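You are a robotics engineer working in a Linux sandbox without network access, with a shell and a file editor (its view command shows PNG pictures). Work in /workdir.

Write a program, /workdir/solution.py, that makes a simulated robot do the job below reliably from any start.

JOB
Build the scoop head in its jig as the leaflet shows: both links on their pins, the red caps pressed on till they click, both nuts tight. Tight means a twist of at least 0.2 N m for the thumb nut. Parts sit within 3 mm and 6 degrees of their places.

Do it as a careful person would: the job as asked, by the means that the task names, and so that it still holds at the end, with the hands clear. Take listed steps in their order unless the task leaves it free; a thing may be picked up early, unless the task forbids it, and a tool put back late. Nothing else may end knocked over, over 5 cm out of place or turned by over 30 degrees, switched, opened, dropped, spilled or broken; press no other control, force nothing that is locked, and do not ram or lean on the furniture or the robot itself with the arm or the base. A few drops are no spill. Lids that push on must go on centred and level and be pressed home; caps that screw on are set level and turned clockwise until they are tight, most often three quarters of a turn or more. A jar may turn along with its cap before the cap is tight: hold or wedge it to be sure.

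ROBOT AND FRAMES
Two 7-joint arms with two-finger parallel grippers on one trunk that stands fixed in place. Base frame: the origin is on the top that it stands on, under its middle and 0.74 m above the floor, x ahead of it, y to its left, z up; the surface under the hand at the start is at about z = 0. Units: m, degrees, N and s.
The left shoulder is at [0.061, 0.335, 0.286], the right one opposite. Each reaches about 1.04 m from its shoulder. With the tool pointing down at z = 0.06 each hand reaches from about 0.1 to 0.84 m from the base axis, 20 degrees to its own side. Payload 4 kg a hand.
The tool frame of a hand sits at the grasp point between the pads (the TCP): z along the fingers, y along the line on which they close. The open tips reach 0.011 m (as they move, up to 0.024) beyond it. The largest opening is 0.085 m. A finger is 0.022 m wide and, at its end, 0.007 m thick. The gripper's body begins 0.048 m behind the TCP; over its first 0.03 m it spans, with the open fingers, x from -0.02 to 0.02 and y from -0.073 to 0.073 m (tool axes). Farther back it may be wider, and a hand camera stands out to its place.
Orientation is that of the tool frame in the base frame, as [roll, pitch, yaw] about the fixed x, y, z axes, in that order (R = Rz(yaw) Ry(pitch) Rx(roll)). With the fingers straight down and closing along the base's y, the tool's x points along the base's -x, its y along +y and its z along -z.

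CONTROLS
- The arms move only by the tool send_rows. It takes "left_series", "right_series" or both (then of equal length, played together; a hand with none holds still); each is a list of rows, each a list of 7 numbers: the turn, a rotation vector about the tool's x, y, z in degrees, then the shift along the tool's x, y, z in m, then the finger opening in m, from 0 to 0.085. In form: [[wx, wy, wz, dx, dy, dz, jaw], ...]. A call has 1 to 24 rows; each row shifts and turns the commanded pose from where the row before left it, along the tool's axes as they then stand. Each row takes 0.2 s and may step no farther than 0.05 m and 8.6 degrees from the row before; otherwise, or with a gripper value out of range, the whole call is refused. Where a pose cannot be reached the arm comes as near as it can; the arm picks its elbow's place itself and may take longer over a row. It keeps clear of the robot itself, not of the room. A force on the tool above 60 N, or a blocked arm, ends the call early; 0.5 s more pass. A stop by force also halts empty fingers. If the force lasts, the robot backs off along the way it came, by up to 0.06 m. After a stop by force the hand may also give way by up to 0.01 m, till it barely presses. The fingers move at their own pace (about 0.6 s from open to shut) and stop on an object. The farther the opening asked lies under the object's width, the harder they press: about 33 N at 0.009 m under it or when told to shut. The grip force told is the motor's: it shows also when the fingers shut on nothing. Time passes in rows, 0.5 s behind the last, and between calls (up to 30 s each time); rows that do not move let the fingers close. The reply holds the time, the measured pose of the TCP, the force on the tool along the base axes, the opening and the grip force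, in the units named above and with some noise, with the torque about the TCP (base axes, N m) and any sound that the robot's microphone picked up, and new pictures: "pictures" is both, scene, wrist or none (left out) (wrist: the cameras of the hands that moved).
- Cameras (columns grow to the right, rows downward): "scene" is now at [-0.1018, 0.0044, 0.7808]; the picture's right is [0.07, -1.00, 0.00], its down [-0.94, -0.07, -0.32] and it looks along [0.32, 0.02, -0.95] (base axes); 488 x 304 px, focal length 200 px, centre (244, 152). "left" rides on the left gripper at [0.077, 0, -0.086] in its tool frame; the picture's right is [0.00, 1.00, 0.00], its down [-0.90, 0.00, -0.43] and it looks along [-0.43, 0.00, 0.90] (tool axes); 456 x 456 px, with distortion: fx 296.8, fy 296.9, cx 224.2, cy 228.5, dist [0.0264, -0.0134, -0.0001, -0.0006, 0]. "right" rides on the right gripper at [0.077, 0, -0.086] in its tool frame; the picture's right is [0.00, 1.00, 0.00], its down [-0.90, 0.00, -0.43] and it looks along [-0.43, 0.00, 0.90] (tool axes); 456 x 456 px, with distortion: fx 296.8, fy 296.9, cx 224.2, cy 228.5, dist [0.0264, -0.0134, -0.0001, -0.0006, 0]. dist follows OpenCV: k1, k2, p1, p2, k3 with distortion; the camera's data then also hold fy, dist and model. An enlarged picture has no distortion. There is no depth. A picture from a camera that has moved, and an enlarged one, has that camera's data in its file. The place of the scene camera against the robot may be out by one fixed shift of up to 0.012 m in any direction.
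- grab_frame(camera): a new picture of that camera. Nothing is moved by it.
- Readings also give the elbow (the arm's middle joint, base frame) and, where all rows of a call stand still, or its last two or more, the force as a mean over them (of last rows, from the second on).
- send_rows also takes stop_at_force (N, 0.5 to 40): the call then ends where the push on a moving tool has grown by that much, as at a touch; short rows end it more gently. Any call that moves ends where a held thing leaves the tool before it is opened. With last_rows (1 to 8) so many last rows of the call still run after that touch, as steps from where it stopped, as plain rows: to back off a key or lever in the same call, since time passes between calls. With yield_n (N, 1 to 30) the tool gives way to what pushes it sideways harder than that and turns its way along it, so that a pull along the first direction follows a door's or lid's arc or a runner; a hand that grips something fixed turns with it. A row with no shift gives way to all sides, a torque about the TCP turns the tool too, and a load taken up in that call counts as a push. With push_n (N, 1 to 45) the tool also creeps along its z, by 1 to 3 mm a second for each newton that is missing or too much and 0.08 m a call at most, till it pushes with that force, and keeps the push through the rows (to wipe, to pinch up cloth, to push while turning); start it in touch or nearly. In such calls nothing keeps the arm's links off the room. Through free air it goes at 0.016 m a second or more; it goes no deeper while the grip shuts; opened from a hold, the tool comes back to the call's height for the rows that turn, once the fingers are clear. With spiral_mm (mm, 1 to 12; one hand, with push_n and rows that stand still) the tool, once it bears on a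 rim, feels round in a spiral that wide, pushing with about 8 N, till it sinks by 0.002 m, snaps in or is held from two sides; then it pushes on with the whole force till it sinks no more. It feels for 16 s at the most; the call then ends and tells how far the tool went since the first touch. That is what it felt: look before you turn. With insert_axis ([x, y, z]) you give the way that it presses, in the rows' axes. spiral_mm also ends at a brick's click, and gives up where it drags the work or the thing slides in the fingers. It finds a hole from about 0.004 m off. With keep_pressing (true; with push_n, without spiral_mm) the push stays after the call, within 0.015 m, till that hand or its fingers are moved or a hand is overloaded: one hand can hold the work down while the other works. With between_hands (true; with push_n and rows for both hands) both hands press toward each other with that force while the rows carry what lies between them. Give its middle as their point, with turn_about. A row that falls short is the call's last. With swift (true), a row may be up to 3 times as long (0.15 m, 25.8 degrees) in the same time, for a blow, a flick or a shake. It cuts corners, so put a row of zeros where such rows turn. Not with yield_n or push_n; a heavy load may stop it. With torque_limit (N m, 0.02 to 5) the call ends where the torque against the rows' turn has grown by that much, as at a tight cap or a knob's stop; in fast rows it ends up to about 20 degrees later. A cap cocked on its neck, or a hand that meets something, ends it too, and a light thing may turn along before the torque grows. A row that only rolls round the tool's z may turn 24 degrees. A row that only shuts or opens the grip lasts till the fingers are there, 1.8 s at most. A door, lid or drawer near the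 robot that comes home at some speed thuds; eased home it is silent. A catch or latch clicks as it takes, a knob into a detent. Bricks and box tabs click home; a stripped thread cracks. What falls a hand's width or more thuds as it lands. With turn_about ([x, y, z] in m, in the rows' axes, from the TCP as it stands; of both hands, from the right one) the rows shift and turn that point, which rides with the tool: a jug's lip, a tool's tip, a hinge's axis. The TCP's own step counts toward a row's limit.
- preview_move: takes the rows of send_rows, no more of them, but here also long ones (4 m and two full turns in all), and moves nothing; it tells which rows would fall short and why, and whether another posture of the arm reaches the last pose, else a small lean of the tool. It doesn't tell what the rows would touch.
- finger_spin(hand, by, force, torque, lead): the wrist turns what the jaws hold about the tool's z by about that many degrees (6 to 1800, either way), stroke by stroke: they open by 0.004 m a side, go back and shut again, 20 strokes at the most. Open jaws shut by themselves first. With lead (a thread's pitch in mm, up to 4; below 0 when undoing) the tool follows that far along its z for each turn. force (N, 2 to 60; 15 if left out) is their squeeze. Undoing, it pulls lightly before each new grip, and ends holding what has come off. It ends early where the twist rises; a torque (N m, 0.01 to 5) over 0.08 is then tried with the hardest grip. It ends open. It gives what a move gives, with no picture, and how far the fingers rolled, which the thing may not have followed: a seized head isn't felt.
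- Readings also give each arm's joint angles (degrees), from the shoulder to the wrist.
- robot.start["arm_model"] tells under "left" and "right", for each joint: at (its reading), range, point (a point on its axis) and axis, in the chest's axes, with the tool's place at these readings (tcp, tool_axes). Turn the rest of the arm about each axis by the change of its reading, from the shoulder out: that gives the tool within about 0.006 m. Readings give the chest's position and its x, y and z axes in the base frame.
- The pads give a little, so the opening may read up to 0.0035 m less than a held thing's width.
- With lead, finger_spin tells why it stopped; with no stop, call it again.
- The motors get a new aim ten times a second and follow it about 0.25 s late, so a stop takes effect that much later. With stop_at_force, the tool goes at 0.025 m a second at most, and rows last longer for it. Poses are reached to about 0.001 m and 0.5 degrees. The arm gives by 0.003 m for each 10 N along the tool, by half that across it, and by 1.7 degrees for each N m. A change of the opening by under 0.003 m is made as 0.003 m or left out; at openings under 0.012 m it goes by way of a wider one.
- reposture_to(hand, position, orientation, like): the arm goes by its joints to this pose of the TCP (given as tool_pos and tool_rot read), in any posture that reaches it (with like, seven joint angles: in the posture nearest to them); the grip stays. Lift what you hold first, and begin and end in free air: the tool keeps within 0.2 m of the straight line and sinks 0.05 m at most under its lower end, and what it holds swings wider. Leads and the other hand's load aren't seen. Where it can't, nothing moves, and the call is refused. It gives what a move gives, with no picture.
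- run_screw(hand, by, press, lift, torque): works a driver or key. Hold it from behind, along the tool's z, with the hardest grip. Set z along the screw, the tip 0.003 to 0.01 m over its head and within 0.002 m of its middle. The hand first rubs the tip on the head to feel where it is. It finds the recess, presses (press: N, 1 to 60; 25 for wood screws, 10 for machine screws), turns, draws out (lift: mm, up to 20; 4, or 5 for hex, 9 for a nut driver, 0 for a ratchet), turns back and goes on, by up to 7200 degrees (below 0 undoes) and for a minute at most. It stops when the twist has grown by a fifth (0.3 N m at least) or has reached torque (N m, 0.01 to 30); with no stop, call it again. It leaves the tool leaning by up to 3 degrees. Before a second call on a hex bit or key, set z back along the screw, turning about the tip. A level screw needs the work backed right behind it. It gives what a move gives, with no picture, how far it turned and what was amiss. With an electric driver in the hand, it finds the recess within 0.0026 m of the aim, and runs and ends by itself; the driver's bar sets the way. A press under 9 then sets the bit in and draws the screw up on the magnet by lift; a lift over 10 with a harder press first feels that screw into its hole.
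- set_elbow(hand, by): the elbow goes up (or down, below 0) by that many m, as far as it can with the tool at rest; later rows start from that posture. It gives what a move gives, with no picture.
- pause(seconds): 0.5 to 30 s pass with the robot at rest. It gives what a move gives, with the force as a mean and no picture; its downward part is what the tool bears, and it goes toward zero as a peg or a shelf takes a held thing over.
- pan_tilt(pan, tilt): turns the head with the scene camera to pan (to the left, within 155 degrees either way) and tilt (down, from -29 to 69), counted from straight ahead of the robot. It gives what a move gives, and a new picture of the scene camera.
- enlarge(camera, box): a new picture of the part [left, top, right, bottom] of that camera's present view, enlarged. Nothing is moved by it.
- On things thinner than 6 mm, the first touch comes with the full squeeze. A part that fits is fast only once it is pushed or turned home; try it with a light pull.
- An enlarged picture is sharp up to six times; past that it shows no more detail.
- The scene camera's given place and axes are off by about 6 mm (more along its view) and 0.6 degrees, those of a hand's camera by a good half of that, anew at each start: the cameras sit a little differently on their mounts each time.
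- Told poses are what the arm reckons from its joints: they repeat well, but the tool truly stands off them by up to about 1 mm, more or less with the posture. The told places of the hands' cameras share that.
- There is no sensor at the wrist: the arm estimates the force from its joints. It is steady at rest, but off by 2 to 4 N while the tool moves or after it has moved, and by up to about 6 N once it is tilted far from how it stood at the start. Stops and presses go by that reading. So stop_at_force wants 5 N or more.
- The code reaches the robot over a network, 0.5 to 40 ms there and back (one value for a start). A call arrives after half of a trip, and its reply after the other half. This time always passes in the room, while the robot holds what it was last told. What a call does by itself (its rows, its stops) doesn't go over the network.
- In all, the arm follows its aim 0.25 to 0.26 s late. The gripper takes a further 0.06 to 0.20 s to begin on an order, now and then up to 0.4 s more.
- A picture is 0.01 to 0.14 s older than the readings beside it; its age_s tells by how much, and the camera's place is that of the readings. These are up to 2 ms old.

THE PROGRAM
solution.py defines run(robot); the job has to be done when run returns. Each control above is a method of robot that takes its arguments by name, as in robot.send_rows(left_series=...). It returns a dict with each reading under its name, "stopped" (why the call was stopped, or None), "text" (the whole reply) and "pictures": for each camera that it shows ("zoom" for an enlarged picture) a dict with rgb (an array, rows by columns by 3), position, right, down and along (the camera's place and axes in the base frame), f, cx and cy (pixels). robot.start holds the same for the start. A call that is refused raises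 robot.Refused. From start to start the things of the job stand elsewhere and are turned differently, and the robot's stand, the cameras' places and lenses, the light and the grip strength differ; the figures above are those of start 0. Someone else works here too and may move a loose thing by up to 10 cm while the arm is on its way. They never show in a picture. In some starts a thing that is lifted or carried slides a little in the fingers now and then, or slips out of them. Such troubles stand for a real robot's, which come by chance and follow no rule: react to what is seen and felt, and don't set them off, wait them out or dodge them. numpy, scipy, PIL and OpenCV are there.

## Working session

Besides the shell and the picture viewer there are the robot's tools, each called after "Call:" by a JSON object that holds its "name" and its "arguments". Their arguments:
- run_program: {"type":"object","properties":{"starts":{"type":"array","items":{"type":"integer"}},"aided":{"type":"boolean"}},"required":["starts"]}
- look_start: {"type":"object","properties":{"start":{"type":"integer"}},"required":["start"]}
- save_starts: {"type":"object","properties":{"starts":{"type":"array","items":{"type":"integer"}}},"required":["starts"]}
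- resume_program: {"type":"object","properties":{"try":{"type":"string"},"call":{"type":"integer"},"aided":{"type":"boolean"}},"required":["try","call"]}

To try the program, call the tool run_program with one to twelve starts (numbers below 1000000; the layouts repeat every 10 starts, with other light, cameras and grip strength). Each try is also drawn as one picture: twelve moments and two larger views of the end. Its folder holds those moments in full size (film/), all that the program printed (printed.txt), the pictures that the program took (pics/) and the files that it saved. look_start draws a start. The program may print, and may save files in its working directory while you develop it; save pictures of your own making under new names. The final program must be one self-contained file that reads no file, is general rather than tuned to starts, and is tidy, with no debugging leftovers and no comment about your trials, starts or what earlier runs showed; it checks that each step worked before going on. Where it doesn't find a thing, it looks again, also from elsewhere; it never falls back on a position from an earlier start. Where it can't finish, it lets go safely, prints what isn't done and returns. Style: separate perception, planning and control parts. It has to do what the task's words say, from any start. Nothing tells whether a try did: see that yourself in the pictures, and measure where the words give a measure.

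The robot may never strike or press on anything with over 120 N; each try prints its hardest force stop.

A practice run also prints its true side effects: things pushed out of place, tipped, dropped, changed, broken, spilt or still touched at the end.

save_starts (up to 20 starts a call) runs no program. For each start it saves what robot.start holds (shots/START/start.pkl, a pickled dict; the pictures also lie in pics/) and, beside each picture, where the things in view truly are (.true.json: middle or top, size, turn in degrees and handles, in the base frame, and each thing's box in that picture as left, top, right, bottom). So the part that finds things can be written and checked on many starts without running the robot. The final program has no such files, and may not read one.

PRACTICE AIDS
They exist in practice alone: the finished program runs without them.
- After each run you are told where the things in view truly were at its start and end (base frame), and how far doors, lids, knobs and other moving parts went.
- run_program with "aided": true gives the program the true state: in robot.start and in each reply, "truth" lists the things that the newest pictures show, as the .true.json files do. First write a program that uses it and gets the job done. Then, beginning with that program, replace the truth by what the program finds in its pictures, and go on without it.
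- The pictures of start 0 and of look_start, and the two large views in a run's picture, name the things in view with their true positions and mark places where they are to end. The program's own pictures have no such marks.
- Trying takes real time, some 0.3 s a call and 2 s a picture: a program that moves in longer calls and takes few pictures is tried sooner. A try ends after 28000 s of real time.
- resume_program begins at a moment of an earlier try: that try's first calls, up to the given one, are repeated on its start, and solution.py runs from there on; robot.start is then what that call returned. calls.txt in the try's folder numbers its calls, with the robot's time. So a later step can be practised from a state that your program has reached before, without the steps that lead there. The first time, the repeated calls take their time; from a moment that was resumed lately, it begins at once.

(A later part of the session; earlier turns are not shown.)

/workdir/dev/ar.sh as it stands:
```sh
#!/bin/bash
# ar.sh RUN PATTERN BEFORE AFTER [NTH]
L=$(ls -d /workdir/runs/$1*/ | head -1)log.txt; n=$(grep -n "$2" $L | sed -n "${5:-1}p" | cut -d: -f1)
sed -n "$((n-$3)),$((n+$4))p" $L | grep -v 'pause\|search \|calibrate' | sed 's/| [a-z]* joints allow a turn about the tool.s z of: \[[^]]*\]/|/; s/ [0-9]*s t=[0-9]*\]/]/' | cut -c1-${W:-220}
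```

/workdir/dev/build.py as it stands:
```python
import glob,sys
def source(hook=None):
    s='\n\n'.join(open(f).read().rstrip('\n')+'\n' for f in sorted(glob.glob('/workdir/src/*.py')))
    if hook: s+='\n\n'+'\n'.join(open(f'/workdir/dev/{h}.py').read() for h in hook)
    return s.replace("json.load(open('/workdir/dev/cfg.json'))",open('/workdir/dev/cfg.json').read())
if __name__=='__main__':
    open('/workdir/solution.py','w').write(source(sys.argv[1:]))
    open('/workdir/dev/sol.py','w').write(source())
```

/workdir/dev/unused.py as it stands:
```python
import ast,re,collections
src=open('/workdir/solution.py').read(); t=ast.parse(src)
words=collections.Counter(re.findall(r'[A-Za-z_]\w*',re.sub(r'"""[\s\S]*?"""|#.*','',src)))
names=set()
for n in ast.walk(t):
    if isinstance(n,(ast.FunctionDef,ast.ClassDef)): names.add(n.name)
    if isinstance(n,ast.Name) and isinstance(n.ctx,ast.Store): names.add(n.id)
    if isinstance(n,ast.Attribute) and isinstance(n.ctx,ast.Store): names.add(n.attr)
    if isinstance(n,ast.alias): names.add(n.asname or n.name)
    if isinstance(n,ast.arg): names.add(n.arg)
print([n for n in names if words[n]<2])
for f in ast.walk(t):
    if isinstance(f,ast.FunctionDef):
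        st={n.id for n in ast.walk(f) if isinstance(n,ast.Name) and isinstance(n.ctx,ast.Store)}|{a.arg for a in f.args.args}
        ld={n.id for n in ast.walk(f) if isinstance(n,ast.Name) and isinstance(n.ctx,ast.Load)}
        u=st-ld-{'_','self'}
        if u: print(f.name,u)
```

Call:
{"name": "run_program", "arguments": {"starts": [130,131,132,133,134,135,136,137,138,139]}}

```text
start 130: the program ran to its end; ended at 1061 s after 662 calls; force stops 0; side effects: none; picture: runs/055_start130/film.png
truly, at the start (base frame, m): scoop jaw middle [0.278, 0.311, 0.029], turned -98.0 degrees; scoop jaw middle [0.003, -0.108, 0.029], turned -117.0 degrees; link middle [0.212, -0.262, 0.019], turned -94.0 degrees; slider middle [0.367, 0.056, 0.009], turned -160.0 degrees; cover plate middle [0.258, -0.123, 0.004], turned -117.0 degrees; pin cap middle [0.336, 0.169, 0.007], turned -156.0 degrees; thumb nut middle [0.394, 0.396, 0.009], turned -18.0 degrees; pin cap middle [0.236, -0.092, 0.015], turned 13.0 degrees; thumb nut middle [0.413, -0.381, 0.009], turned -111.0 degrees; scoop leaflet middle [0.559, 0.092, 0.133], turned -94.0 degrees; insulating tape middle [0.622, 0.545, 0.01], turned -90.0 degrees; parts board middle [0.181, 0.483, 0.009], turned -70.0 degrees; parts board middle [0.269, -0.265, 0.009], turned -94.0 degrees
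truly, at the end (base frame, m): scoop jaw middle [0.205, 0.033, 0.051], turned 1.0 degrees; link middle [0.204, 0.086, 0.066], turned -110.0 degrees; scoop jaw middle [0.251, 0.033, 0.051], turned 1.0 degrees; link middle [0.252, 0.087, 0.066], turned -70.0 degrees; slider middle [0.228, 0.17, 0.061], turned 0.0 degrees; cover plate middle [0.228, 0.141, 0.075], turned 0.0 degrees; thumb nut middle [0.227, 0.2, 0.088], turned -143.0 degrees; pin cap middle [0.192, 0.053, 0.078], turned 28.0 degrees; thumb nut middle [0.227, 0.15, 0.088], turned -63.0 degrees; safety goggles middle [0.592, -0.365, 0.037], turned -105.0 degrees; parts board middle [0.181, 0.483, 0.009], turned -70.0 degrees; scoop leaflet middle [0.559, 0.092, 0.133], turned -94.0 degrees; parts board middle [0.269, -0.265, 0.009], turned -94.0 degrees
The scoop head is built.
calls 662 real 2444 sim 1061.2

start 131: the program ran to its end; ended at 1339 s after 891 calls; force stops 0; side effects: none; picture: runs/055_start131/film.png
truly, at the start (base frame, m): scoop jaw middle [0.166, 0.031, 0.029], turned -156.0 degrees; link middle [0.278, 0.171, 0.019], turned -93.0 degrees; scoop jaw middle [0.372, -0.411, 0.029], turned -93.0 degrees; bush middle [0.336, -0.637, 0.018], turned -8.0 degrees; link middle [0.215, -0.586, 0.019], turned -91.0 degrees; slider middle [0.343, 0.007, 0.009], turned -2.0 degrees; cover plate middle [0.187, -0.446, 0.004], turned -65.0 degrees; thumb nut middle [0.291, 0.048, 0.009], turned 79.0 degrees; scoop leaflet middle [0.554, -0.211, 0.133], turned -93.0 degrees; parts board middle [0.272, -0.587, 0.009], turned -91.0 degrees; insulating tape middle [0.622, 0.245, 0.01], turned -90.0 degrees; parts board middle [0.335, 0.168, 0.009], turned -93.0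 degrees; safety goggles middle [0.592, -0.665, 0.037], turned -105.0 degrees
truly, at the end (base frame, m): scoop jaw middle [0.203, -0.267, 0.051], turned 0.0 degrees; link middle [0.251, -0.214, 0.066], turned 110.0 degrees; scoop jaw middle [0.25, -0.267, 0.051], turned -1.0 degrees; link middle [0.203, -0.214, 0.066], turned -111.0 degrees; slider middle [0.227, -0.13, 0.061], turned 0.0 degrees; cover plate middle [0.228, -0.159, 0.075], turned 0.0 degrees; thumb nut middle [0.227, -0.15, 0.088], turned 36.0 degrees; pin cap middle [0.191, -0.246, 0.078], turned 148.0 degrees; thumb nut middle [0.227, -0.1, 0.088], turned -80.0 degrees; parts board middle [0.272, -0.587, 0.009], turned -91.0 degrees; scoop leaflet middle [0.554, -0.211, 0.133], turned -93.0 degrees; parts board middle [0.335, 0.168, 0.009], turned -93.0 degrees; safety goggles middle [0.592, -0.665, 0.037], turned -105.0 degrees
left link: the link slipped out
right link: the link does not lie as it did
left cap: the cap does not lie as it did
back nut: the nut is not where it seemed to be
The scoop head is built.
calls 891 real 2680 sim 1338.6

start 132: the program ran to its end; ended at 1477 s after 924 calls; force stops 0; side effects: none; picture: runs/055_start132/film.png
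truly, at the start (base frame, m): scoop jaw middle [0.369, 0.064, 0.029], turned -102.0 degrees; bush middle [0.281, 0.421, 0.01], turned 164.0 degrees; link middle [0.45, 0.474, 0.019], turned -113.0 degrees; scoop jaw middle [0.278, -0.036, 0.029], turned -78.0 degrees; slider middle [0.201, 0.324, 0.009], turned -14.0 degrees; cover plate middle [0.11, -0.079, 0.004], turned -166.0 degrees; pin cap middle [0.483, 0.167, 0.007], turned -125.0 degrees; thumb nut middle [0.466, 0.231, 0.009], turned -167.0 degrees; thumb nut middle [0.269, -0.209, 0.009], turned 109.0 degrees; scoop leaflet middle [0.514, -0.047, 0.133], turned -131.0 degrees; parts board middle [0.502, 0.452, 0.009], turned -113.0 degrees
truly, at the end (base frame, m): scoop jaw middle [0.168, 0.092, 0.051], turned -44.0 degrees; bush middle [0.266, 0.157, 0.061], turned 119.0 degrees; link middle [0.205, 0.13, 0.066], turned -155.0 degrees; scoop jaw middle [0.201, 0.058, 0.051], turned -44.0 degrees; link middle [0.24, 0.095, 0.066], turned 65.0 degrees; slider middle [0.281, 0.172, 0.061], turned -45.0 degrees; cover plate middle [0.261, 0.151, 0.075], turned -45.0 degrees; pin cap middle [0.225, 0.064, 0.078], turned -140.0 degrees; thumb nut middle [0.267, 0.158, 0.088], turned 34.0 degrees; thumb nut middle [0.302, 0.193, 0.088], turned 115.0 degrees; scoop leaflet middle [0.514, -0.047, 0.133], turned -131.0 degrees; parts board middle [0.502, 0.452, 0.009], turned -113.0 degrees
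left jaw: the left jaw does not lie as it did
back bush: the bush slipped out
back bush: no way was found to take the bush
The scoop head is built.
calls 924 real 2916 sim 1477.1

start 133: the program ran to its end; ended at 1920 s after 1238 calls; force stops 0; side effects: none; picture: runs/055_start133/film.png
truly, at the start (base frame, m): scoop jaw middle [0.269, -0.201, 0.029], turned 71.0 degrees; link middle [0.07, -0.224, 0.019], turned 4.0 degrees; scoop jaw middle [0.571, -0.206, 0.029], turned 73.0 degrees; bush middle [0.913, -0.175, 0.01], turned 119.0 degrees; link middle [0.8, -0.159, 0.019], turned 3.0 degrees; slider middle [0.053, 0.182, 0.009], turned -109.0 degrees; cover plate middle [0.554, 0.072, 0.004], turned -82.0 degrees; pin cap middle [0.749, 0.018, 0.007], turned -41.0 degrees; thumb nut middle [0.662, 0.052, 0.009], turned 161.0 degrees; scoop leaflet middle [0.436, 0.238, 0.133], turned -1.0 degrees; parts board middle [0.797, -0.102, 0.009], turned 3.0 degrees
truly, at the end (base frame, m): scoop jaw middle [0.467, -0.096, 0.051], turned 91.0 degrees; link middle [0.413, -0.097, 0.066], turned -19.0 degrees; scoop jaw middle [0.467, -0.049, 0.051], turned 90.0 degrees; bush middle [0.3, -0.073, 0.061], turned 162.0 degrees; link middle [0.413, -0.049, 0.066], turned 21.0 degrees; slider middle [0.329, -0.073, 0.061], turned 89.0 degrees; cover plate middle [0.359, -0.072, 0.075], turned 90.0 degrees; thumb nut middle [0.35, -0.073, 0.088], turned 83.0 degrees; pin cap middle [0.446, -0.109, 0.078], turned 19.0 degrees; thumb nut middle [0.3, -0.073, 0.088], turned 51.0 degrees; parts board middle [0.066, -0.167, 0.009], turned 4.0 degrees; scoop leaflet middle [0.436, 0.238, 0.133], turned -1.0 degrees
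slider: the slider slipped out
right link: the link slipped out
front nut: the nut is not where it seemed to be
front nut: the nut is not where it seemed to be
front nut: the nut slipped out
front nut: the nut slipped out
back nut: the left arm fell short on its way
The scoop head is built.
calls 1238 real 3515 sim 1920.0

start 134: the program ran to its end; ended at 1344 s after 886 calls; force stops 0; side effects: none; picture: runs/055_start134/film.png
truly, at the start (base frame, m): scoop jaw middle [0.112, 0.07, 0.029], turned -9.0 degrees; bush middle [0.36, 0.099, 0.01], turned -44.0 degrees; link middle [0.186, 0.291, 0.019], turned -85.0 degrees; scoop jaw middle [0.246, -0.319, 0.029], turned 84.0 degrees; bush middle [0.221, -0.268, 0.01], turned 46.0 degrees; slider middle [0.201, 0.169, 0.009], turned -100.0 degrees; cover plate middle [0.351, -0.182, 0.004], turned 10.0 degrees; pin cap middle [0.305, 0.088, 0.007], turned -5.0 degrees; thumb nut middle [0.312, 0.267, 0.017], turned 102.0 degrees; scoop leaflet middle [0.526, 0.019, 0.133], turned -82.0 degrees; parts board middle [0.243, 0.297, 0.009], turned -85.0 degrees; insulating tape middle [0.622, 0.345, 0.01], turned -90.0 degrees
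truly, at the end (base frame, m): scoop jaw middle [0.205, -0.167, 0.051], turned 3.0 degrees; bush middle [0.227, -0.05, 0.061], turned -75.0 degrees; link middle [0.252, -0.113, 0.066], turned 111.0 degrees; scoop jaw middle [0.252, -0.167, 0.051], turned 2.0 degrees; link middle [0.204, -0.114, 0.066], turned 70.0 degrees; slider middle [0.227, -0.03, 0.061], turned 0.0 degrees; cover plate middle [0.228, -0.059, 0.075], turned 0.0 degrees; pin cap middle [0.264, -0.146, 0.078], turned -92.0 degrees; thumb nut middle [0.227, -0.05, 0.088], turned 66.0 degrees; thumb nut middle [0.227, 0.0, 0.088], turned 66.0 degrees; scoop leaflet middle [0.526, 0.019, 0.133], turned -82.0 degrees; parts board middle [0.243, 0.297, 0.009], turned -85.0 degrees; parts board middle [0.228, -0.514, 0.009], turned -89.0 degrees
right link: the link slipped out
cover: the cover slipped out
The scoop head is built.
calls 886 real 2767 sim 1343.7

start 135: the program ran to its end; ended at 1562 s after 1026 calls; force stops 0; side effects: none; picture: runs/055_start135/film.png
truly, at the start (base frame, m): scoop jaw middle [0.126, 0.122, 0.029], turned -114.0 degrees; link middle [0.309, 0.21, 0.019], turned -110.0 degrees; scoop jaw middle [0.067, -0.501, 0.029], turned -55.0 degrees; link middle [0.215, -0.624, 0.019], turned -84.0 degrees; slider middle [0.324, 0.009, 0.009], turned -36.0 degrees; cover plate middle [0.257, -0.409, 0.004], turned -107.0 degrees; thumb nut middle [0.391, 0.142, 0.017], turned 73.0 degrees; pin cap middle [0.35, -0.335, 0.007], turned -122.0 degrees; thumb nut middle [0.28, -0.615, 0.017], turned -169.0 degrees; scoop leaflet middle [0.528, -0.14, 0.133], turned -98.0 degrees; parts board middle [0.362, 0.19, 0.009], turned -110.0 degrees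; parts board middle [0.272, -0.617, 0.009], turned -84.0 degrees; safety goggles middle [0.592, -0.665, 0.037], turned -105.0 degrees
truly, at the end (base frame, m): scoop jaw middle [0.203, -0.267, 0.051], turned -1.0 degrees; link middle [0.251, -0.214, 0.066], turned -70.0 degrees; scoop jaw middle [0.25, -0.267, 0.051], turned -1.0 degrees; link middle [0.203, -0.214, 0.066], turned 69.0 degrees; slider middle [0.227, -0.13, 0.061], turned 0.0 degrees; cover plate middle [0.227, -0.159, 0.075], turned 0.0 degrees; thumb nut middle [0.227, -0.15, 0.088], turned 4.0 degrees; thumb nut middle [0.227, -0.1, 0.088], turned 148.0 degrees; scoop leaflet middle [0.528, -0.14, 0.133], turned -98.0 degrees; parts board middle [0.272, -0.617, 0.009], turned -84.0 degrees; parts board middle [0.362, 0.19, 0.009], turned -110.0 degrees; safety goggles middle [0.592, -0.665, 0.037], turned -105.0 degrees
right link: the link slipped out
back nut: the nut slipped out
back nut: the nut slipped out
The scoop head is built.
calls 1026 real 3195 sim 1562.5

start 136: the program ran to its end; ended at 1005 s after 645 calls; force stops 0; side effects: none; picture: runs/055_start136/film.png
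truly, at the start (base frame, m): scoop jaw middle [0.193, -0.293, 0.029], turned -15.0 degrees; link middle [0.09, 0.096, 0.019], turned -42.0 degrees; scoop jaw middle [0.337, -0.377, 0.029], turned 138.0 degrees; bush middle [0.439, -0.309, 0.01], turned -180.0 degrees; link middle [0.52, -0.532, 0.019], turned -75.0 degrees; slider middle [0.096, -0.098, 0.009], turned -3.0 degrees; cover plate middle [0.481, -0.352, 0.004], turned -41.0 degrees; thumb nut middle [0.174, 0.031, 0.009], turned -98.0 degrees; pin cap middle [0.665, -0.251, 0.007], turned -30.0 degrees; thumb nut middle [0.503, -0.342, 0.017], turned 32.0 degrees; scoop leaflet middle [0.553, -0.012, 0.133], turned -34.0 degrees; parts board middle [0.575, -0.517, 0.009], turned -75.0 degrees
truly, at the end (base frame, m): scoop jaw middle [0.334, -0.256, 0.051], turned 46.0 degrees; link middle [0.295, -0.22, 0.066], turned -65.0 degrees; scoop jaw middle [0.366, -0.224, 0.051], turned 45.0 degrees; link middle [0.329, -0.185, 0.066], turned -24.0 degrees; slider middle [0.252, -0.144, 0.061], turned 45.0 degrees; cover plate middle [0.273, -0.164, 0.075], turned 45.0 degrees; pin cap middle [0.36, -0.2, 0.078], turned -46.0 degrees; thumb nut middle [0.267, -0.158, 0.088], turned -172.0 degrees; pin cap middle [0.31, -0.251, 0.078], turned 30.0 degrees; thumb nut middle [0.231, -0.122, 0.088], turned 4.0 degrees; insulating tape middle [0.267, 0.401, 0.01], turned -45.0 degrees; parts board middle [0.128, 0.139, 0.009], turned -42.0 degrees; scoop leaflet middle [0.553, -0.012, 0.133], turned -34.0 degrees
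The scoop head is built.
calls 645 real 2339 sim 1005.2

start 137: the program ran to its end; ended at 1424 s after 977 calls; force stops 0; side effects: none; picture: runs/055_start137/film.png
truly, at the start (base frame, m): scoop jaw middle [0.332, 0.041, 0.029], turned -120.0 degrees; bush middle [0.412, 0.033, 0.01], turned 109.0 degrees; link middle [0.197, 0.209, 0.019], turned -76.0 degrees; scoop jaw middle [0.093, -0.572, 0.029], turned 12.0 degrees; slider middle [0.149, 0.033, 0.009], turned -60.0 degrees; cover plate middle [0.367, -0.319, 0.004], turned -175.0 degrees; thumb nut middle [0.062, 0.182, 0.009], turned -118.0 degrees; pin cap middle [0.458, -0.492, 0.007], turned -134.0 degrees; thumb nut middle [0.302, -0.74, 0.009], turned -120.0 degrees; scoop leaflet middle [0.539, -0.148, 0.133], turned -90.0 degrees; safety goggles middle [0.592, -0.665, 0.037], turned -105.0 degrees; parts board middle [0.247, -0.58, 0.009], turned -90.0 degrees; insulating tape middle [0.622, 0.245, 0.01], turned -90.0 degrees
truly, at the end (base frame, m): scoop jaw middle [0.204, -0.267, 0.051], turned 1.0 degrees; bush middle [0.227, -0.15, 0.061], turned 78.0 degrees; link middle [0.251, -0.213, 0.066], turned -69.0 degrees; scoop jaw middle [0.251, -0.267, 0.051], turned 0.0 degrees; link middle [0.203, -0.214, 0.066], turned 71.0 degrees; slider middle [0.227, -0.13, 0.061], turned 0.0 degrees; cover plate middle [0.228, -0.159, 0.075], turned 0.0 degrees; pin cap middle [0.263, -0.246, 0.078], turned 158.0 degrees; thumb nut middle [0.227, -0.1, 0.088], turned 126.0 degrees; pin cap middle [0.191, -0.247, 0.078], turned 82.0 degrees; thumb nut middle [0.227, -0.15, 0.088], turned -42.0 degrees; scoop leaflet middle [0.539, -0.148, 0.133], turned -90.0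 degrees; parts board middle [0.252, 0.223, 0.009], turned -76.0 degrees
front bush: the bush slipped out
slider: the slider does not lie as it did
cover: the cover is not where it seemed to be
The scoop head is built.
calls 977 real 2850 sim 1423.6

start 138: the program ran to its end; ended at 1062 s after 656 calls; force stops 0; side effects: none; picture: runs/055_start138/film.png
truly, at the start (base frame, m): scoop jaw middle [0.04, -0.129, 0.029], turned 23.0 degrees; link middle [0.275, 0.292, 0.019], turned -62.0 degrees; scoop jaw middle [0.191, -0.275, 0.029], turned -100.0 degrees; bush middle [0.336, -0.301, 0.01], turned -4.0 degrees; slider middle [0.338, 0.115, 0.009], turned 80.0 degrees; cover plate middle [0.22, -0.358, 0.004], turned -87.0 degrees; thumb nut middle [0.13, 0.161, 0.009], turned -119.0 degrees; pin cap middle [0.325, -0.369, 0.007], turned -42.0 degrees; thumb nut middle [0.407, -0.204, 0.009], turned -7.0 degrees; scoop leaflet middle [0.549, -0.169, 0.133], turned -90.0 degrees; parts board middle [0.325, 0.319, 0.009], turned -62.0 degrees; insulating tape middle [0.622, 0.345, 0.01], turned -90.0 degrees
truly, at the end (base frame, m): scoop jaw middle [0.202, -0.166, 0.051], turned -2.0 degrees; link middle [0.252, -0.113, 0.066], turned -70.0 degrees; scoop jaw middle [0.25, -0.167, 0.051], turned 0.0 degrees; link middle [0.204, -0.113, 0.066], turned 68.0 degrees; slider middle [0.228, -0.029, 0.061], turned 0.0 degrees; cover plate middle [0.227, -0.059, 0.075], turned 0.0 degrees; pin cap middle [0.263, -0.146, 0.078], turned 82.0 degrees; thumb nut middle [0.227, -0.05, 0.088], turned -178.0 degrees; pin cap middle [0.19, -0.145, 0.078], turned 33.0 degrees; thumb nut middle [0.227, 0.0, 0.088], turned -83.0 degrees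; parts board middle [0.325, 0.319, 0.009], turned -62.0 degrees; scoop leaflet middle [0.549, -0.169, 0.133], turned -90.0 degrees; insulating tape middle [0.622, 0.345, 0.01], turned -90.0 degrees; roller middle [0.383, 0.785, 0.021], turned -90.0 degrees; roller cradle middle [0.315, 0.785, 0.012], turned -90.0 degrees
The scoop head is built.
calls 656 real 2371 sim 1062.1

start 139: the program ran to its end; ended at 1108 s after 715 calls; force stops 0; side effects: none; picture: runs/055_start139/film.png
truly, at the start (base frame, m): scoop jaw middle [0.37, 0.183, 0.029], turned 21.0 degrees; link middle [0.178, 0.491, 0.019], turned -79.0 degrees; scoop jaw middle [0.112, 0.115, 0.029], turned -170.0 degrees; link middle [0.176, -0.302, 0.019], turned -86.0 degrees; slider middle [0.436, 0.428, 0.009], turned -35.0 degrees; cover plate middle [0.33, -0.065, 0.004], turned -82.0 degrees; pin cap middle [0.325, 0.335, 0.007], turned 81.0 degrees; thumb nut middle [0.226, 0.35, 0.009], turned -146.0 degrees; pin cap middle [0.435, -0.212, 0.007], turned -172.0 degrees; thumb nut middle [0.309, -0.346, 0.017], turned -69.0 degrees; scoop leaflet middle [0.565, 0.1, 0.133], turned -84.0 degrees; parts board middle [0.234, 0.502, 0.009], turned -79.0 degrees; parts board middle [0.233, -0.298, 0.009], turned -86.0 degrees
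truly, at the end (base frame, m): scoop jaw middle [0.204, 0.033, 0.051], turned 0.0 degrees; link middle [0.203, 0.086, 0.066], turned -110.0 degrees; scoop jaw middle [0.251, 0.033, 0.051], turned 1.0 degrees; link middle [0.251, 0.087, 0.066], turned -69.0 degrees; slider middle [0.227, 0.17, 0.061], turned 0.0 degrees; cover plate middle [0.227, 0.142, 0.075], turned 0.0 degrees; pin cap middle [0.191, 0.054, 0.078], turned 81.0 degrees; thumb nut middle [0.227, 0.15, 0.088], turned 154.0 degrees; pin cap middle [0.263, 0.054, 0.078], turned -127.0 degrees; thumb nut middle [0.227, 0.2, 0.088], turned -25.0 degrees; scoop leaflet middle [0.565, 0.1, 0.133], turned -84.0 degrees; parts board middle [0.234, 0.502, 0.009], turned -79.0 degrees
slider: the slider does not lie as it did
The scoop head is built.
calls 715 real 2385 sim 1107.9
```

```bash
cd /workdir; for d in runs/055_start1*; do L=$d/log.txt; echo "${d: -3} snaps $(grep -c 'heard: snap' $L) other: $(grep -o 'heard: [a-z ]*' $L | grep -v snap | sort | uniq -c | tr '\n' ';') leant $(grep -c 'leant on' $L) hardest $(grep -c 'hardest press' $L) spins $(grep -c finger_spin $L) set_elbow $(grep -c set_elbow $L) repost $(grep -c reposture_to $L) maxE $(grep -o ' E [0-9]*' $L | cut -c4- | sort -n | tail -3 | tr '\n' ' ') spinE $(grep finger_spin $L | grep -o ' E [0-9]*' | cut -c4- | sort -n | tail -1) wring $(grep -o 'WRING [0-9.]*' $L | cut -c7- | tr '\n' ' ')"; done; W=420 dev/ar.sh 055*133 "fell short" 6 3 1; n=$(grep -n "finger_spin" runs/055_start133/log.txt | head -1 | cut -d: -f1); sed -n "$((n)),$((n+12))p" runs/055_start133/log.txt | sed 's/[a-z]* joints allow a turn about the tool.s z of//; s/, .force.: 15, .torque.: 0.4, .lead.: 1.0//' | cut -c1-175
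```

```text
130 snaps 2 other:  leant 0 hardest 0 spins 35 set_elbow 7 repost 0 maxE 156 179 179  spinE 63 wring 0.0 0.0 0.42 0.0 0.0 0.46 
131 snaps 2 other:  leant 0 hardest 0 spins 34 set_elbow 14 repost 4 maxE 156 159 168  spinE 118 wring 0.0 0.0 0.49 0.0 0.0 0.54 
132 snaps 2 other:       1 heard: thud stopped in row ; leant 0 hardest 0 spins 34 set_elbow 32 repost 6 maxE 176 185 319  spinE 85 wring 0.0 0.0 0.47 0.0 0.0 0.48 
133 snaps 2 other:  leant 2 hardest 125 spins 48 set_elbow 23 repost 3 maxE 203 205 206  spinE 144 wring 0.0 0.0 0.25 0.26 0.32 0.0 0.0 0.58 
134 snaps 2 other:  leant 0 hardest 0 spins 42 set_elbow 14 repost 1 maxE 119 126 129  spinE 113 wring 0.0 0.0 0.36 0.0 0.0 0.24 0.0 0.36 
135 snaps 2 other:       2 heard: thud stopped in row ; leant 0 hardest 0 spins 36 set_elbow 24 repost 4 maxE 384 398 399  spinE 122 wring 0.0 0.0 0.38 0.0 0.0 0.52 
136 snaps 2 other:  leant 0 hardest 0 spins 34 set_elbow 11 repost 1 maxE 111 143 191  spinE 37 wring 0.0 0.0 0.46 0.0 0.0 0.52 
137 snaps 2 other:       1 heard: thud stopped in row ; leant 0 hardest 0 spins 36 set_elbow 21 repost 2 maxE 203 206 207  spinE 79 wring 0.0 0.0 0.52 0.0 0.0 0.4 
138 snaps 2 other:  leant 0 hardest 0 spins 36 set_elbow 12 repost 1 maxE 200 200 200  spinE 90 wring 0.0 0.0 0.43 0.0 0.0 0.52 
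139 snaps 2 other:  leant 0 hardest 0 spins 34 set_elbow 12 repost 1 maxE 123 124 162  spinE 97 wring 0.0 0.0 0.58 0.0 0.0 0.49 
[1043]   . send_rows l 3  [724.2 106.5  39.9] [-179.8   34.5 -153.2] w 26.0 F [ 0.5 -1.3 -3.9] E 43 q [ 25  59 -12  74  62  44  79] |
[1043] put_down left (599.4,-102.9,16.4 yaw -75.0 lean 90.0)
[1044]   . send_rows l 6  [724.4 107.2 111.1] [-179.8   34.5 -153.2] w 26.0 F [ 0.3 -2.  -3.7] E 51 q [ 23  53 -15  72  57  50  87] |
[1045]   . send_rows l 10  [649.2  -6.2  74.7] [-154.6  -11.3 -114.5] w 26.0 F [ 0.4 -0.3 -1.1] E 104 q [  8  53 -30  84  32  24  62] |
[1046]   . set_elbow l  {'by': 0.3} [649.5  -6.2  74.8] [-154.6  -11.2 -114.6] w 26.0 F [ 1.4 -1.  -2. ] E 65 q [ 15  50 -18  84  10  21  80] | left hand out of reach, approached as far as the arm can: row 1
[1047]   . send_rows l 9  [596.1 -91.5 123. ] [-174.6  -53.1  -80.6] w 26.0 F [-0.2  0.5 -3.7] E 206 q [ -8  63 -53  94  -9   6  76] | the left upper arm leant on something, up to 61 N hardest press of base, trunk or arm so far: 54 N stops so far: 1 stopped in row 9 (left hand): the arm was blocked (upper arm on something outside); the commanded pose is now the measured one
[1047]   !! Trouble the left arm fell short on its way
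[1048]   . send_rows l 3  [598.1 -88.6 130.1] [-174.9  -53.2  -80.3] w 26.0 F [-0.4 -2.4  1.3] E 205 q [ -8  62 -53  94  -9   7  76] | the left upper arm leant on something, up to 42 N hardest press of base, trunk or arm so far: 54 N stops so far: 1
[1049]   . send_rows l 1  [597.6 -88.9 135.8] [-174.9  -53.1  -80.3] w 26.0 F [ 0.4 -1.1  0.2] E 203 q [ -8  61 -53  94  -9   8  75] | hardest press of base, trunk or arm so far: 54 N stops so far: 1
[1049] lay_aside left
[844 2375s t=1083]   . finger_spin l  {'by': 142.0} [349.  -73.1 115.4] [ 180.    -0.4 -142.3] w 38.8 F [ 1.1 -1.2 -1.4] E 144 q [ 28  45 -45  91  36  59  59] | fingers rolled
[845 2378s t=1086]   . send_rows l 12  [348.7 -73.  115.4] [179.8   0.3  -8.2] w 38.8 F [ 0.5 -0.3 -0.4] E 35 q [ 48  37 -10  92   8  51 -52] | : [270.0, -180.0]
[846 2379s t=1086]   . send_rows l 1  [349.  -72.1 110.3] [179.8  -0.2  -8.3] w 38.8 F [0.9 0.  0.6] E 34 q [ 48  38 -10  93   8  50 -53] | : [270.0, -180.0]
[847 2391s t=1094]   . finger_spin l  {'by': 127.7} [349.3 -72.9 110. ] [-179.7    0.1 -136. ] w 39.2 F [-0.3 -1.2  0. ] E 123 q [ 31  44 -39  92  32  56  56] | fingers rolled
[848 2394s t=1097]   . send_rows l 11  [349.8 -73.  110.1] [-179.9   -0.1   -5.1] w 39.2 F [ 0.8  0.3 -1.1] E 17 q [ 52  37  -4  92   3  50 -52] | : [270.0, -180.0]
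[849 2396s t=1098]   . send_rows l 1  [348.1 -72.9 110. ] [-179.9   -0.1   -5.4] w 39.2 F [ 1.3 -0.6 -1.8] E 17 q [ 52  37  -4  93   3  50 -52] | : [270.0, -180.0]
[850 2410s t=1106]   . finger_spin l  {'by': 126.7} [349.9 -72.2 109.9] [-179.9   -0.1 -132.2] w 38.8 F [ 0.2 -1.4  0. ] E 111 q [ 33  43 -35  92  28  55  54] | fingers rolled
[851 2413s t=1109]   . send_rows l 11  [350.1 -71.7 110.3] [179.7   0.   -2.6] w 38.8 F [ 0.  -0.3 -0.7] E 8 q [ 53  37  -1  93   0  50 -52] | : [280.0, -170.0]
[852 2414s t=1110]   . send_rows l 1  [348.8 -73.1 110.6] [-179.8   -0.1   -2.7] w 38.8 F [ 0.8  0.4 -1. ] E 7 q [ 54  37   0  92   1  50 -52] | : [280.0, -170.0]
[853 2431s t=1118]   . finger_spin l  {'by': 127.1} [349.3 -72.9 110.5] [-179.8    0.1 -130. ] w 38.8 F [ 1.1 -0.8 -0.6] E 108 q [ 34  42 -34  92  28  54  53] | fingers rolled
[854 2435s t=1120]   . send_rows l 11  [349.7 -73.  110.5] [179.9   0.   -1.9] w 38.8 F [ 0.4 -0.4 -0.9] E 6 q [ 54  37   0  93   0  50 -52] | : [280.0, -170.0]
[855 2436s t=1121]   . send_rows l 1  [348.7 -72.9 110.1] [179.9   0.   -2.2] w 38.8 F [-0.4 -1.   0.1] E 6 q [ 54  37   0  93   0  50 -52] | : [280.0, -170.0]
[856 2450s t=1129]   . finger_spin l  {'by': 127.1} [349.6 -72.6 109.9] [ 180.     0.2 -129.3] w 39.2 F [-0.6 -1.6 -1. ] E 106 q [ 34  42 -34  92  28  55  52] | fingers rolled
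```

```bash
cd /workdir; python3 dev/build.py; python3 dev/unused.py; awk 'length>120' solution.py | wc -l; wc -l solution.py; grep -n "open(\|pickle\|import " solution.py; grep -n "print(" solution.py; grep -n -i "start [0-9]\|trial\|earlier run\|debug\|TODO\|layout" solution.py; sed -n 1,40p solution.py
```

```text
['__add__']
let_go {'step'}
push_forward {'step'}
snap_on {'step'}
0
3097 solution.py
7:import copy
8:import itertools
9:import math
10:from contextlib import suppress
11:from dataclasses import dataclass, replace
12:from functools import cached_property, lru_cache
14:import cv2
15:import numpy as np
16:from scipy.linalg import block_diag
17:from scipy.optimize import least_squares
18:from scipy.spatial import ConvexHull, cKDTree
19:from scipy.spatial.transform import Rotation
3068:                print(f"{step.name}: {trouble}")
3078:        print(f"All parts went in, but these do not show now: {', '.join(unseen)}." if unseen
3089:            print(f"Stopped: {reason}. Not done: {', '.join(step.name for step in steps[done:])}.")
"""Builds the scoop head in its jig.

Lengths are in millimetres and angles in degrees; a pose is a 4 x 4 matrix.
The file has five parts: geometry, the models of things, perception, planning
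and control. The job itself, in the leaflet's order, comes last.
"""
import copy
import itertools
import math
from contextlib import suppress
from dataclasses import dataclass, replace
from functools import cached_property, lru_cache

import cv2
import numpy as np
from scipy.linalg import block_diag
from scipy.optimize import least_squares
from scipy.spatial import ConvexHull, cKDTree
from scipy.spatial.transform import Rotation


# =============================================================================
# Geometry
# =============================================================================

def shift(x=0.0, y=0.0, z=0.0):
    pose = np.eye(4)
    pose[:3, 3] = x, y, z
    return pose


def turn(axis, degrees):
    """A turn about the x (0), y (1) or z (2) axis."""
    c, s = math.cos(math.radians(degrees)), math.sin(math.radians(degrees))
    i, j = (axis + 1) % 3, (axis + 2) % 3
    pose = np.eye(4)
    pose[i, i], pose[i, j], pose[j, i], pose[j, j] = c, -s, s, c
    return pose
```

```bash
cd /workdir; cp -r src dev/src_055; cp solution.py dev/solution_055.py; grep -n "def " src/60_control.py
```

```text
13:def camera_pose(picture):
26:    def __init__(self, rig, name):
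43:    def read(self, reply):
51:    def outline(self):
57:    def envelope(self):
62:    def roll(self):
67:    def load(self):
71:    def body(self):
76:    def send(self, steps, **options):
86:    def follow(self, poses, **options):
89:    def line(self, goal, stride=25.0, **options):
94:    def via(self, poses, stride):
100:    def error_to(self, goal):
104:    def align(self, goal):
116:    def lower(self, by, force, stride=5.0):
120:    def feel(self, way, force):
125:    def rise(self, level=SAFE_LEVEL, gently=0.0):
132:    def set_opening(self, opening):
136:    def take(self, shape, hold, grasp):
146:    def release(self, play):
151:    def spin(self, torque):
158:    def wind_back(self, centre):
165:    def wring(self, torque):
170:        def twist():
184:    def reposture(self, goal, posture, room):
201:    def tidy_posture(self, room):
203:        def elbow_is_off():
220:    def fly(self, route, room):
235:    def check_load(self):
246:    def picture(self, target=None, half_size=0.0):
270:    def __init__(self, robot):
278:    def other(self, hand):
281:    def call(self, control, **arguments):
292:    def settle(self):
297:    def heard_click(self):
300:    def overview(self):
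```

```bash
cd /workdir; sed -n 1,310p src/60_control.py
```

```text
# =============================================================================
# Control
# =============================================================================

class Trouble(Exception):
    """Something went wrong that another try may put right."""


class GiveUp(Exception):
    """The job cannot be finished."""


def camera_pose(picture):
    pose = shift(*1000 * np.asarray(picture["position"]))
    u, _, vt = np.linalg.svd(np.array([picture["right"], picture["down"], picture["along"]]).T)
    pose[:3, :3] = u @ vt
    return pose


class Hand:
    """One arm with its gripper and its camera."""

    AIM_STEP, AIM_TURN = 1.09, 0.5      # the arm takes its aims in steps of this size
    STROKE_END = 75.0                   # a wrist that rolls farther from its middle swings the elbow out

    def __init__(self, rig, name):
        self.rig, self.name = rig, name
        start = rig.robot.start
        foot, shoulder = 1000 * (np.array(start["arm_model"][name]["point"][:2]) + start["chest position"])
        self.model = ArmModel(name, (*foot[:2], shoulder[2]))
        self.read(start)
        picture = start["pictures"][name]
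        self.told_mount = self.mount = inv(self.tool) @ camera_pose(picture)
        self.lens = picture["f"], np.array([picture["cx"], picture["cy"]]), len(picture["rgb"])
        self.table_colour = None
        self.opening = WIDEST_OPENING
        self.held = None        # a Thing with its pose in the tool frame
        self.hold = None        # the way in which it was taken
        self.gripped = 0.0      # the opening that the fingers read with it
        self.calibrated = False
        self.waiting = False    # whether it stands out of the other's way

    def read(self, reply):
        value = lambda key: np.array(reply[f"{self.name}_{key}"], float)
        self.tool = shift(*1000 * value("tool_pos"))
        self.tool[:3, :3] = Rotation.from_euler("xyz", value("tool_rot"), degrees=True).as_matrix()
        self.joints, self.elbow = value("joint angles"), 1000 * value("elbow")
        self.force, self.torque, self.width = value("force"), value("torque"), 1000 * float(value("width"))

    @property
    def outline(self):
        """The hand and its load as balls in the tool frame."""
        balls = hand_balls(min(self.width, WIDEST_OPENING))
        return np.r_[balls, carry_balls(self.held.pose, self.held.shape.balls)] if self.held else balls

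    @property
    def envelope(self):
        """The outline, with the fingers also where they are about to go."""
        return self.outline if self.held else np.r_[self.outline, finger_balls(self.opening)]

    @property
    def roll(self):
        """How far the wrist is rolled clockwise from its middle."""
        return -self.model.sign * float(self.joints[6])

    @property
    def load(self):
        return Thing(self.held.shape, self.tool @ self.held.pose)

    @property
    def body(self):
        return np.r_[self.model.column, self.model.body(self.tool, self.outline, self.elbow)]

    # ---- moving ----

    def send(self, steps, **options):
        """Plays steps (shift, turn) in the tool's axes. Returns the reply to the last call."""
        rows = [[*map(float, step[3:]), *(float(mm) / 1000 for mm in step[:3]), self.opening / 1000]
                for step in steps]
        for first in range(0, len(rows), 24):
            reply = self.rig.call("send_rows", **{f"{self.name}_series": rows[first:first + 24]}, **options)
            if reply["stopped"]:
                break
        return reply

    def follow(self, poses, **options):
        return self.send([to_step(inv(a) @ b) for a, b in zip([self.tool] + poses, poses)], **options)

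    def line(self, goal, stride=25.0, **options):
        step = to_step(inv(self.tool) @ goal)
        count = math.ceil(max(np.linalg.norm(step[:3]), 5.5 * np.linalg.norm(step[3:]), 0.01) / stride)
        return self.follow([self.tool @ from_step(step * (i + 1) / count) for i in range(count)], **options)

    def via(self, poses, stride):
        """Goes in straight lines through some poses."""
        for pose in poses:
            if abs(self.error_to(pose)).max() > 1.5:
                self.line(pose, stride)

    def error_to(self, goal):
        """The shift and the turn, about the base's axes, that are left to the goal."""
        return np.r_[goal[:3, 3] - self.tool[:3, 3], to_step(goal @ inv(self.tool))[3:]]

    def align(self, goal):
        """Comes as close to a pose nearby as the arm's steps allow."""
        self.line(goal, 10)
        steps = np.repeat([self.AIM_STEP, self.AIM_TURN], 3)
        for _ in range(3):
            error = self.error_to(goal)
            error = np.round(error / steps) * steps * (abs(error) > 0.6 * steps)
            if not error.any():
                break
            self.line(shift(*self.tool[:3, 3] + error[:3]) @ from_step([0, 0, 0, *error[3:]])
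                      @ shift(*-self.tool[:3, 3]) @ self.tool)

    def lower(self, by, force, stride=5.0):
        """Goes straight down until it meets that force. Returns whether it did."""
        return bool(self.line(raised(self.tool, -by), stride, stop_at_force=force)["stopped"])

    def feel(self, way, force):
        """Slides along a way, given in the base frame, while pushing lightly down."""
        count = max(2, math.ceil(np.linalg.norm(way) / 4))
        return self.send([np.r_[way @ self.tool[:3, :3] / count, 0, 0, 0]] * count, push_n=force)

    def rise(self, level=SAFE_LEVEL, gently=0.0):
        if gently:
            self.line(raised(self.tool, gently), 4)
        goal = lifted(self.tool, self.outline, level)
        if goal[2, 3] > self.tool[2, 3] + 1:
            self.line(goal, 20)

    def set_opening(self, opening):
        self.opening = float(np.clip(opening, 0, WIDEST_OPENING))
        return self.send([np.zeros(6)])

    def take(self, shape, hold, grasp):
        """Shuts the fingers on a part; `grasp` is where the tool would stand for exactly that hold."""
        opening = self.opening
        self.set_opening(0)
        if abs(self.width - hold.width + 1) > 3:
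            self.set_opening(opening)
            raise Trouble(f"the fingers did not get the {shape.name}")
        x, _, z = (inv(self.tool) @ grasp)[:3, 3]
        self.held, self.hold, self.gripped = Thing(shape, shift(x, 0, z) @ inv(hold.pose)), hold, self.width

    def release(self, play):
        """Opens the fingers that much wider than the part."""
        self.set_opening(max(self.hold.width, self.width) + play)
        self.held = None

    def spin(self, torque):
        """Turns a nut clockwise by one stroke and lets go. Returns whether it met that twist."""
        reply = self.rig.call("finger_spin", hand=self.name, by=max(10.0, self.STROKE_END - self.roll), force=15,
                              torque=torque, lead=NUT_PITCH)
        self.held, self.opening = None, NUT.grip.width + 13
        return "twist" in (reply["stopped"] or "")

    def wind_back(self, centre):
        """Rolls the open hand to where a stroke starts, and sets it on the axis of that pose."""
        by = -self.STROKE_END - self.roll
        count = max(1, math.ceil(abs(by) / 12))
        self.send([np.array([0, 0, 0, 0, 0, by / count])] * count)
        self.line(centre @ turn(2, yaw_of(inv(centre) @ self.tool)))

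    def wring(self, torque):
        """Turns a nut on with the hardest grip and lets go. Returns the twist at which it stands fast, or 0.

        A weak grip slips before that twist is reached; the nut's lobes then push the fingers apart.
        """
        def twist():
            self.send([np.array([0, 0, 0, 0, 0, 6])])
            return self.torque[2]

        opening, idle = self.opening, np.median([twist() for _ in range(3)])
        self.set_opening(0)
        most, widths = 0.0, [self.width]
        while most < torque and len(widths) <= 12:
            most = max(most, twist() - idle)
            widths.append(self.width)
        self.set_opening(opening)
        slipped = max(widths - np.minimum.accumulate(widths)) > 0.6
        return most if most >= torque or slipped else 0.0

    def reposture(self, goal, posture, room):
        """Goes by the joints to a pose in a given posture. Returns whether there was room for that."""
        hand = self.outline
        least = min(0.0, room.clearance(self.tool, hand, self.elbow) - 3)
        for joints in np.linspace(self.joints, posture, 9)[1:-1]:
            elbow, tool = self.model.frames(joints)
            if room.clearance(tool, hand, elbow) < least or min(room.low_clearance(tool, hand),
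                                                                lowest(tool, hand) - 50) < 10:
                return False
        try:
            self.rig.call("reposture_to", hand=self.name, position=(goal[:3, 3] / 1000).tolist(),
                          orientation=Rotation.from_matrix(goal[:3, :3]).as_euler("xyz", degrees=True).tolist(),
                          like=posture.tolist())
        except Trouble:
            return False
        return True

    def tidy_posture(self, room):
        """Brings the elbow back on top, which the plans count on. Returns whether it is there."""
        def elbow_is_off():
            return math.dist(self.elbow, self.model.frames(posture)[0]) > 75

        posture = self.model.posture(self.tool)
        if posture is None:
            return True
        if elbow_is_off():
            self.rig.call("set_elbow", hand=self.name, by=0.3)
        wound_up = ((abs(self.joints) > 135) & (abs(self.joints) > abs(posture) + 8))[::2].any()
        if not (wound_up or elbow_is_off()):
            return True
        here, top = self.tool.copy(), lifted(self.tool, self.outline)
        self.via([top], 20)
        done = (posture := self.model.posture(top)) is not None and self.reposture(top, posture, room)
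        self.via([here], 20)
        return done

    def fly(self, route, room):
        """Follows a route through the air and checks that it got there. An arm that gets stuck goes back."""
        self.waiting = False
        for leg in route:
            for part in np.array_split(np.arange(len(leg)), math.ceil(len(leg) / 14)):
                before, goal = (self.tool, self.joints), leg[part[-1]]
                reply = self.follow([leg[i] for i in part])
                self.check_load()
                error = self.error_to(goal)
                if reply["stopped"] or np.linalg.norm(error[:3]) > 8 or np.linalg.norm(error[3:]) > 3:
                    if reply["stopped"] or not self.tidy_posture(room):
                        self.reposture(*before, room)
                    raise Trouble(f"the {self.name} arm fell short on its way")
                self.tidy_posture(room)

    def check_load(self):
        if self.held and self.width < 1.5:
            self.rig.dropped.append(self.load)
            self.held = None
            raise Trouble(f"the {self.rig.dropped[-1].shape.name} slipped out")
        if self.held and abs(self.width - self.gripped) > 4:
            self.gripped = self.width
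            raise Trouble(f"the {self.held.shape.name} shifted in the fingers")

    # ---- looking ----

    def picture(self, target=None, half_size=0.0):
        """A view of that much round a target, or of all that the camera sees."""
        self.rig.settle()
        focal, centre, size = self.lens
        half, middle = size // 2, np.array([size // 2] * 2)
        if target is not None:
            seen = carry(inv(self.tool @ self.mount), target)
            half = int(np.clip(focal * half_size / seen[2], size / 12, size / 2))
            middle = np.clip(centre + focal * seen[:2] / seen[2], half, size - half).astype(int)
        box = [int(edge) for edge in (*middle - half, *middle + half)]
        picture = self.rig.robot.enlarge(camera=self.name, box=box)["pictures"]["zoom"]
        self.tool[:3, :3] = (camera_pose(picture) @ inv(self.told_mount))[:3, :3]
        if target is None:
            self.table_colour = table_colour(picture["rgb"])
        opening = self.hold.width + 0.5 if self.held else min(self.width, WIDEST_OPENING)
        own = carry_balls(self.tool, hand_balls(opening) + (0, 0, 0, 1))
        others = np.r_[MAST, self.model.column, self.rig.other(self).body] + (0, 0, 0, 3)
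        return View(picture["rgb"], self.tool @ self.mount, picture["f"],
                    (picture["cx"] - 0.5, picture["cy"] - 0.5), self.table_colour, np.r_[own, others])


class Rig:
    """The robot: its two hands and its head camera."""

    def __init__(self, robot):
        self.robot = robot
        self.hands = [Hand(self, "left"), Hand(self, "right")]
        self.sounds = []
        self.dropped = []       # the parts that slipped out, each where that was noticed
        self.head_offset = np.zeros(3)
        self.at_rest = True

    def other(self, hand):
        return self.hands[hand is self.hands[0]]

    def call(self, control, **arguments):
        try:
            reply = getattr(self.robot, control)(**arguments)
        except self.robot.Refused as refusal:
            raise Trouble(f"{control} was refused: {refusal}") from refusal
        for hand in self.hands:
            hand.read(reply)
        self.at_rest = control == "pause"
        self.sounds += [line for line in reply["text"].splitlines() if line.startswith("heard")]
        return reply

    def settle(self):
        """Lets the arms come to rest, since a picture is older than the readings beside it."""
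        if not self.at_rest:
            self.call("pause", seconds=0.5)

    def heard_click(self):
        return any("snap" in sound or "click" in sound for sound in self.sounds)

    def overview(self):
        """The head camera's view, put together from enlarged tiles."""
        height, width = self.robot.start["pictures"]["scene"]["rgb"].shape[:2]
        w, h = width // 4, height // 4
        tiles = [[self.robot.enlarge(camera="scene", box=[w * i, h * j, w * i + w, h * j + h])["pictures"]["zoom"]
                  for i in range(4)] for j in range(4)]
        rgb = np.vstack([np.hstack([tile["rgb"] for tile in row]) for row in tiles])
        first = tiles[0][0]
        balls = np.concatenate([MAST] + [hand.body for hand in self.hands]) + (0, 0, 0, 8)
        return View(rgb, shift(*self.head_offset) @ camera_pose(first), first["f"],
                    (first["cx"] - 0.5, first["cy"] - 0.5), table_colour(rgb), balls)
```

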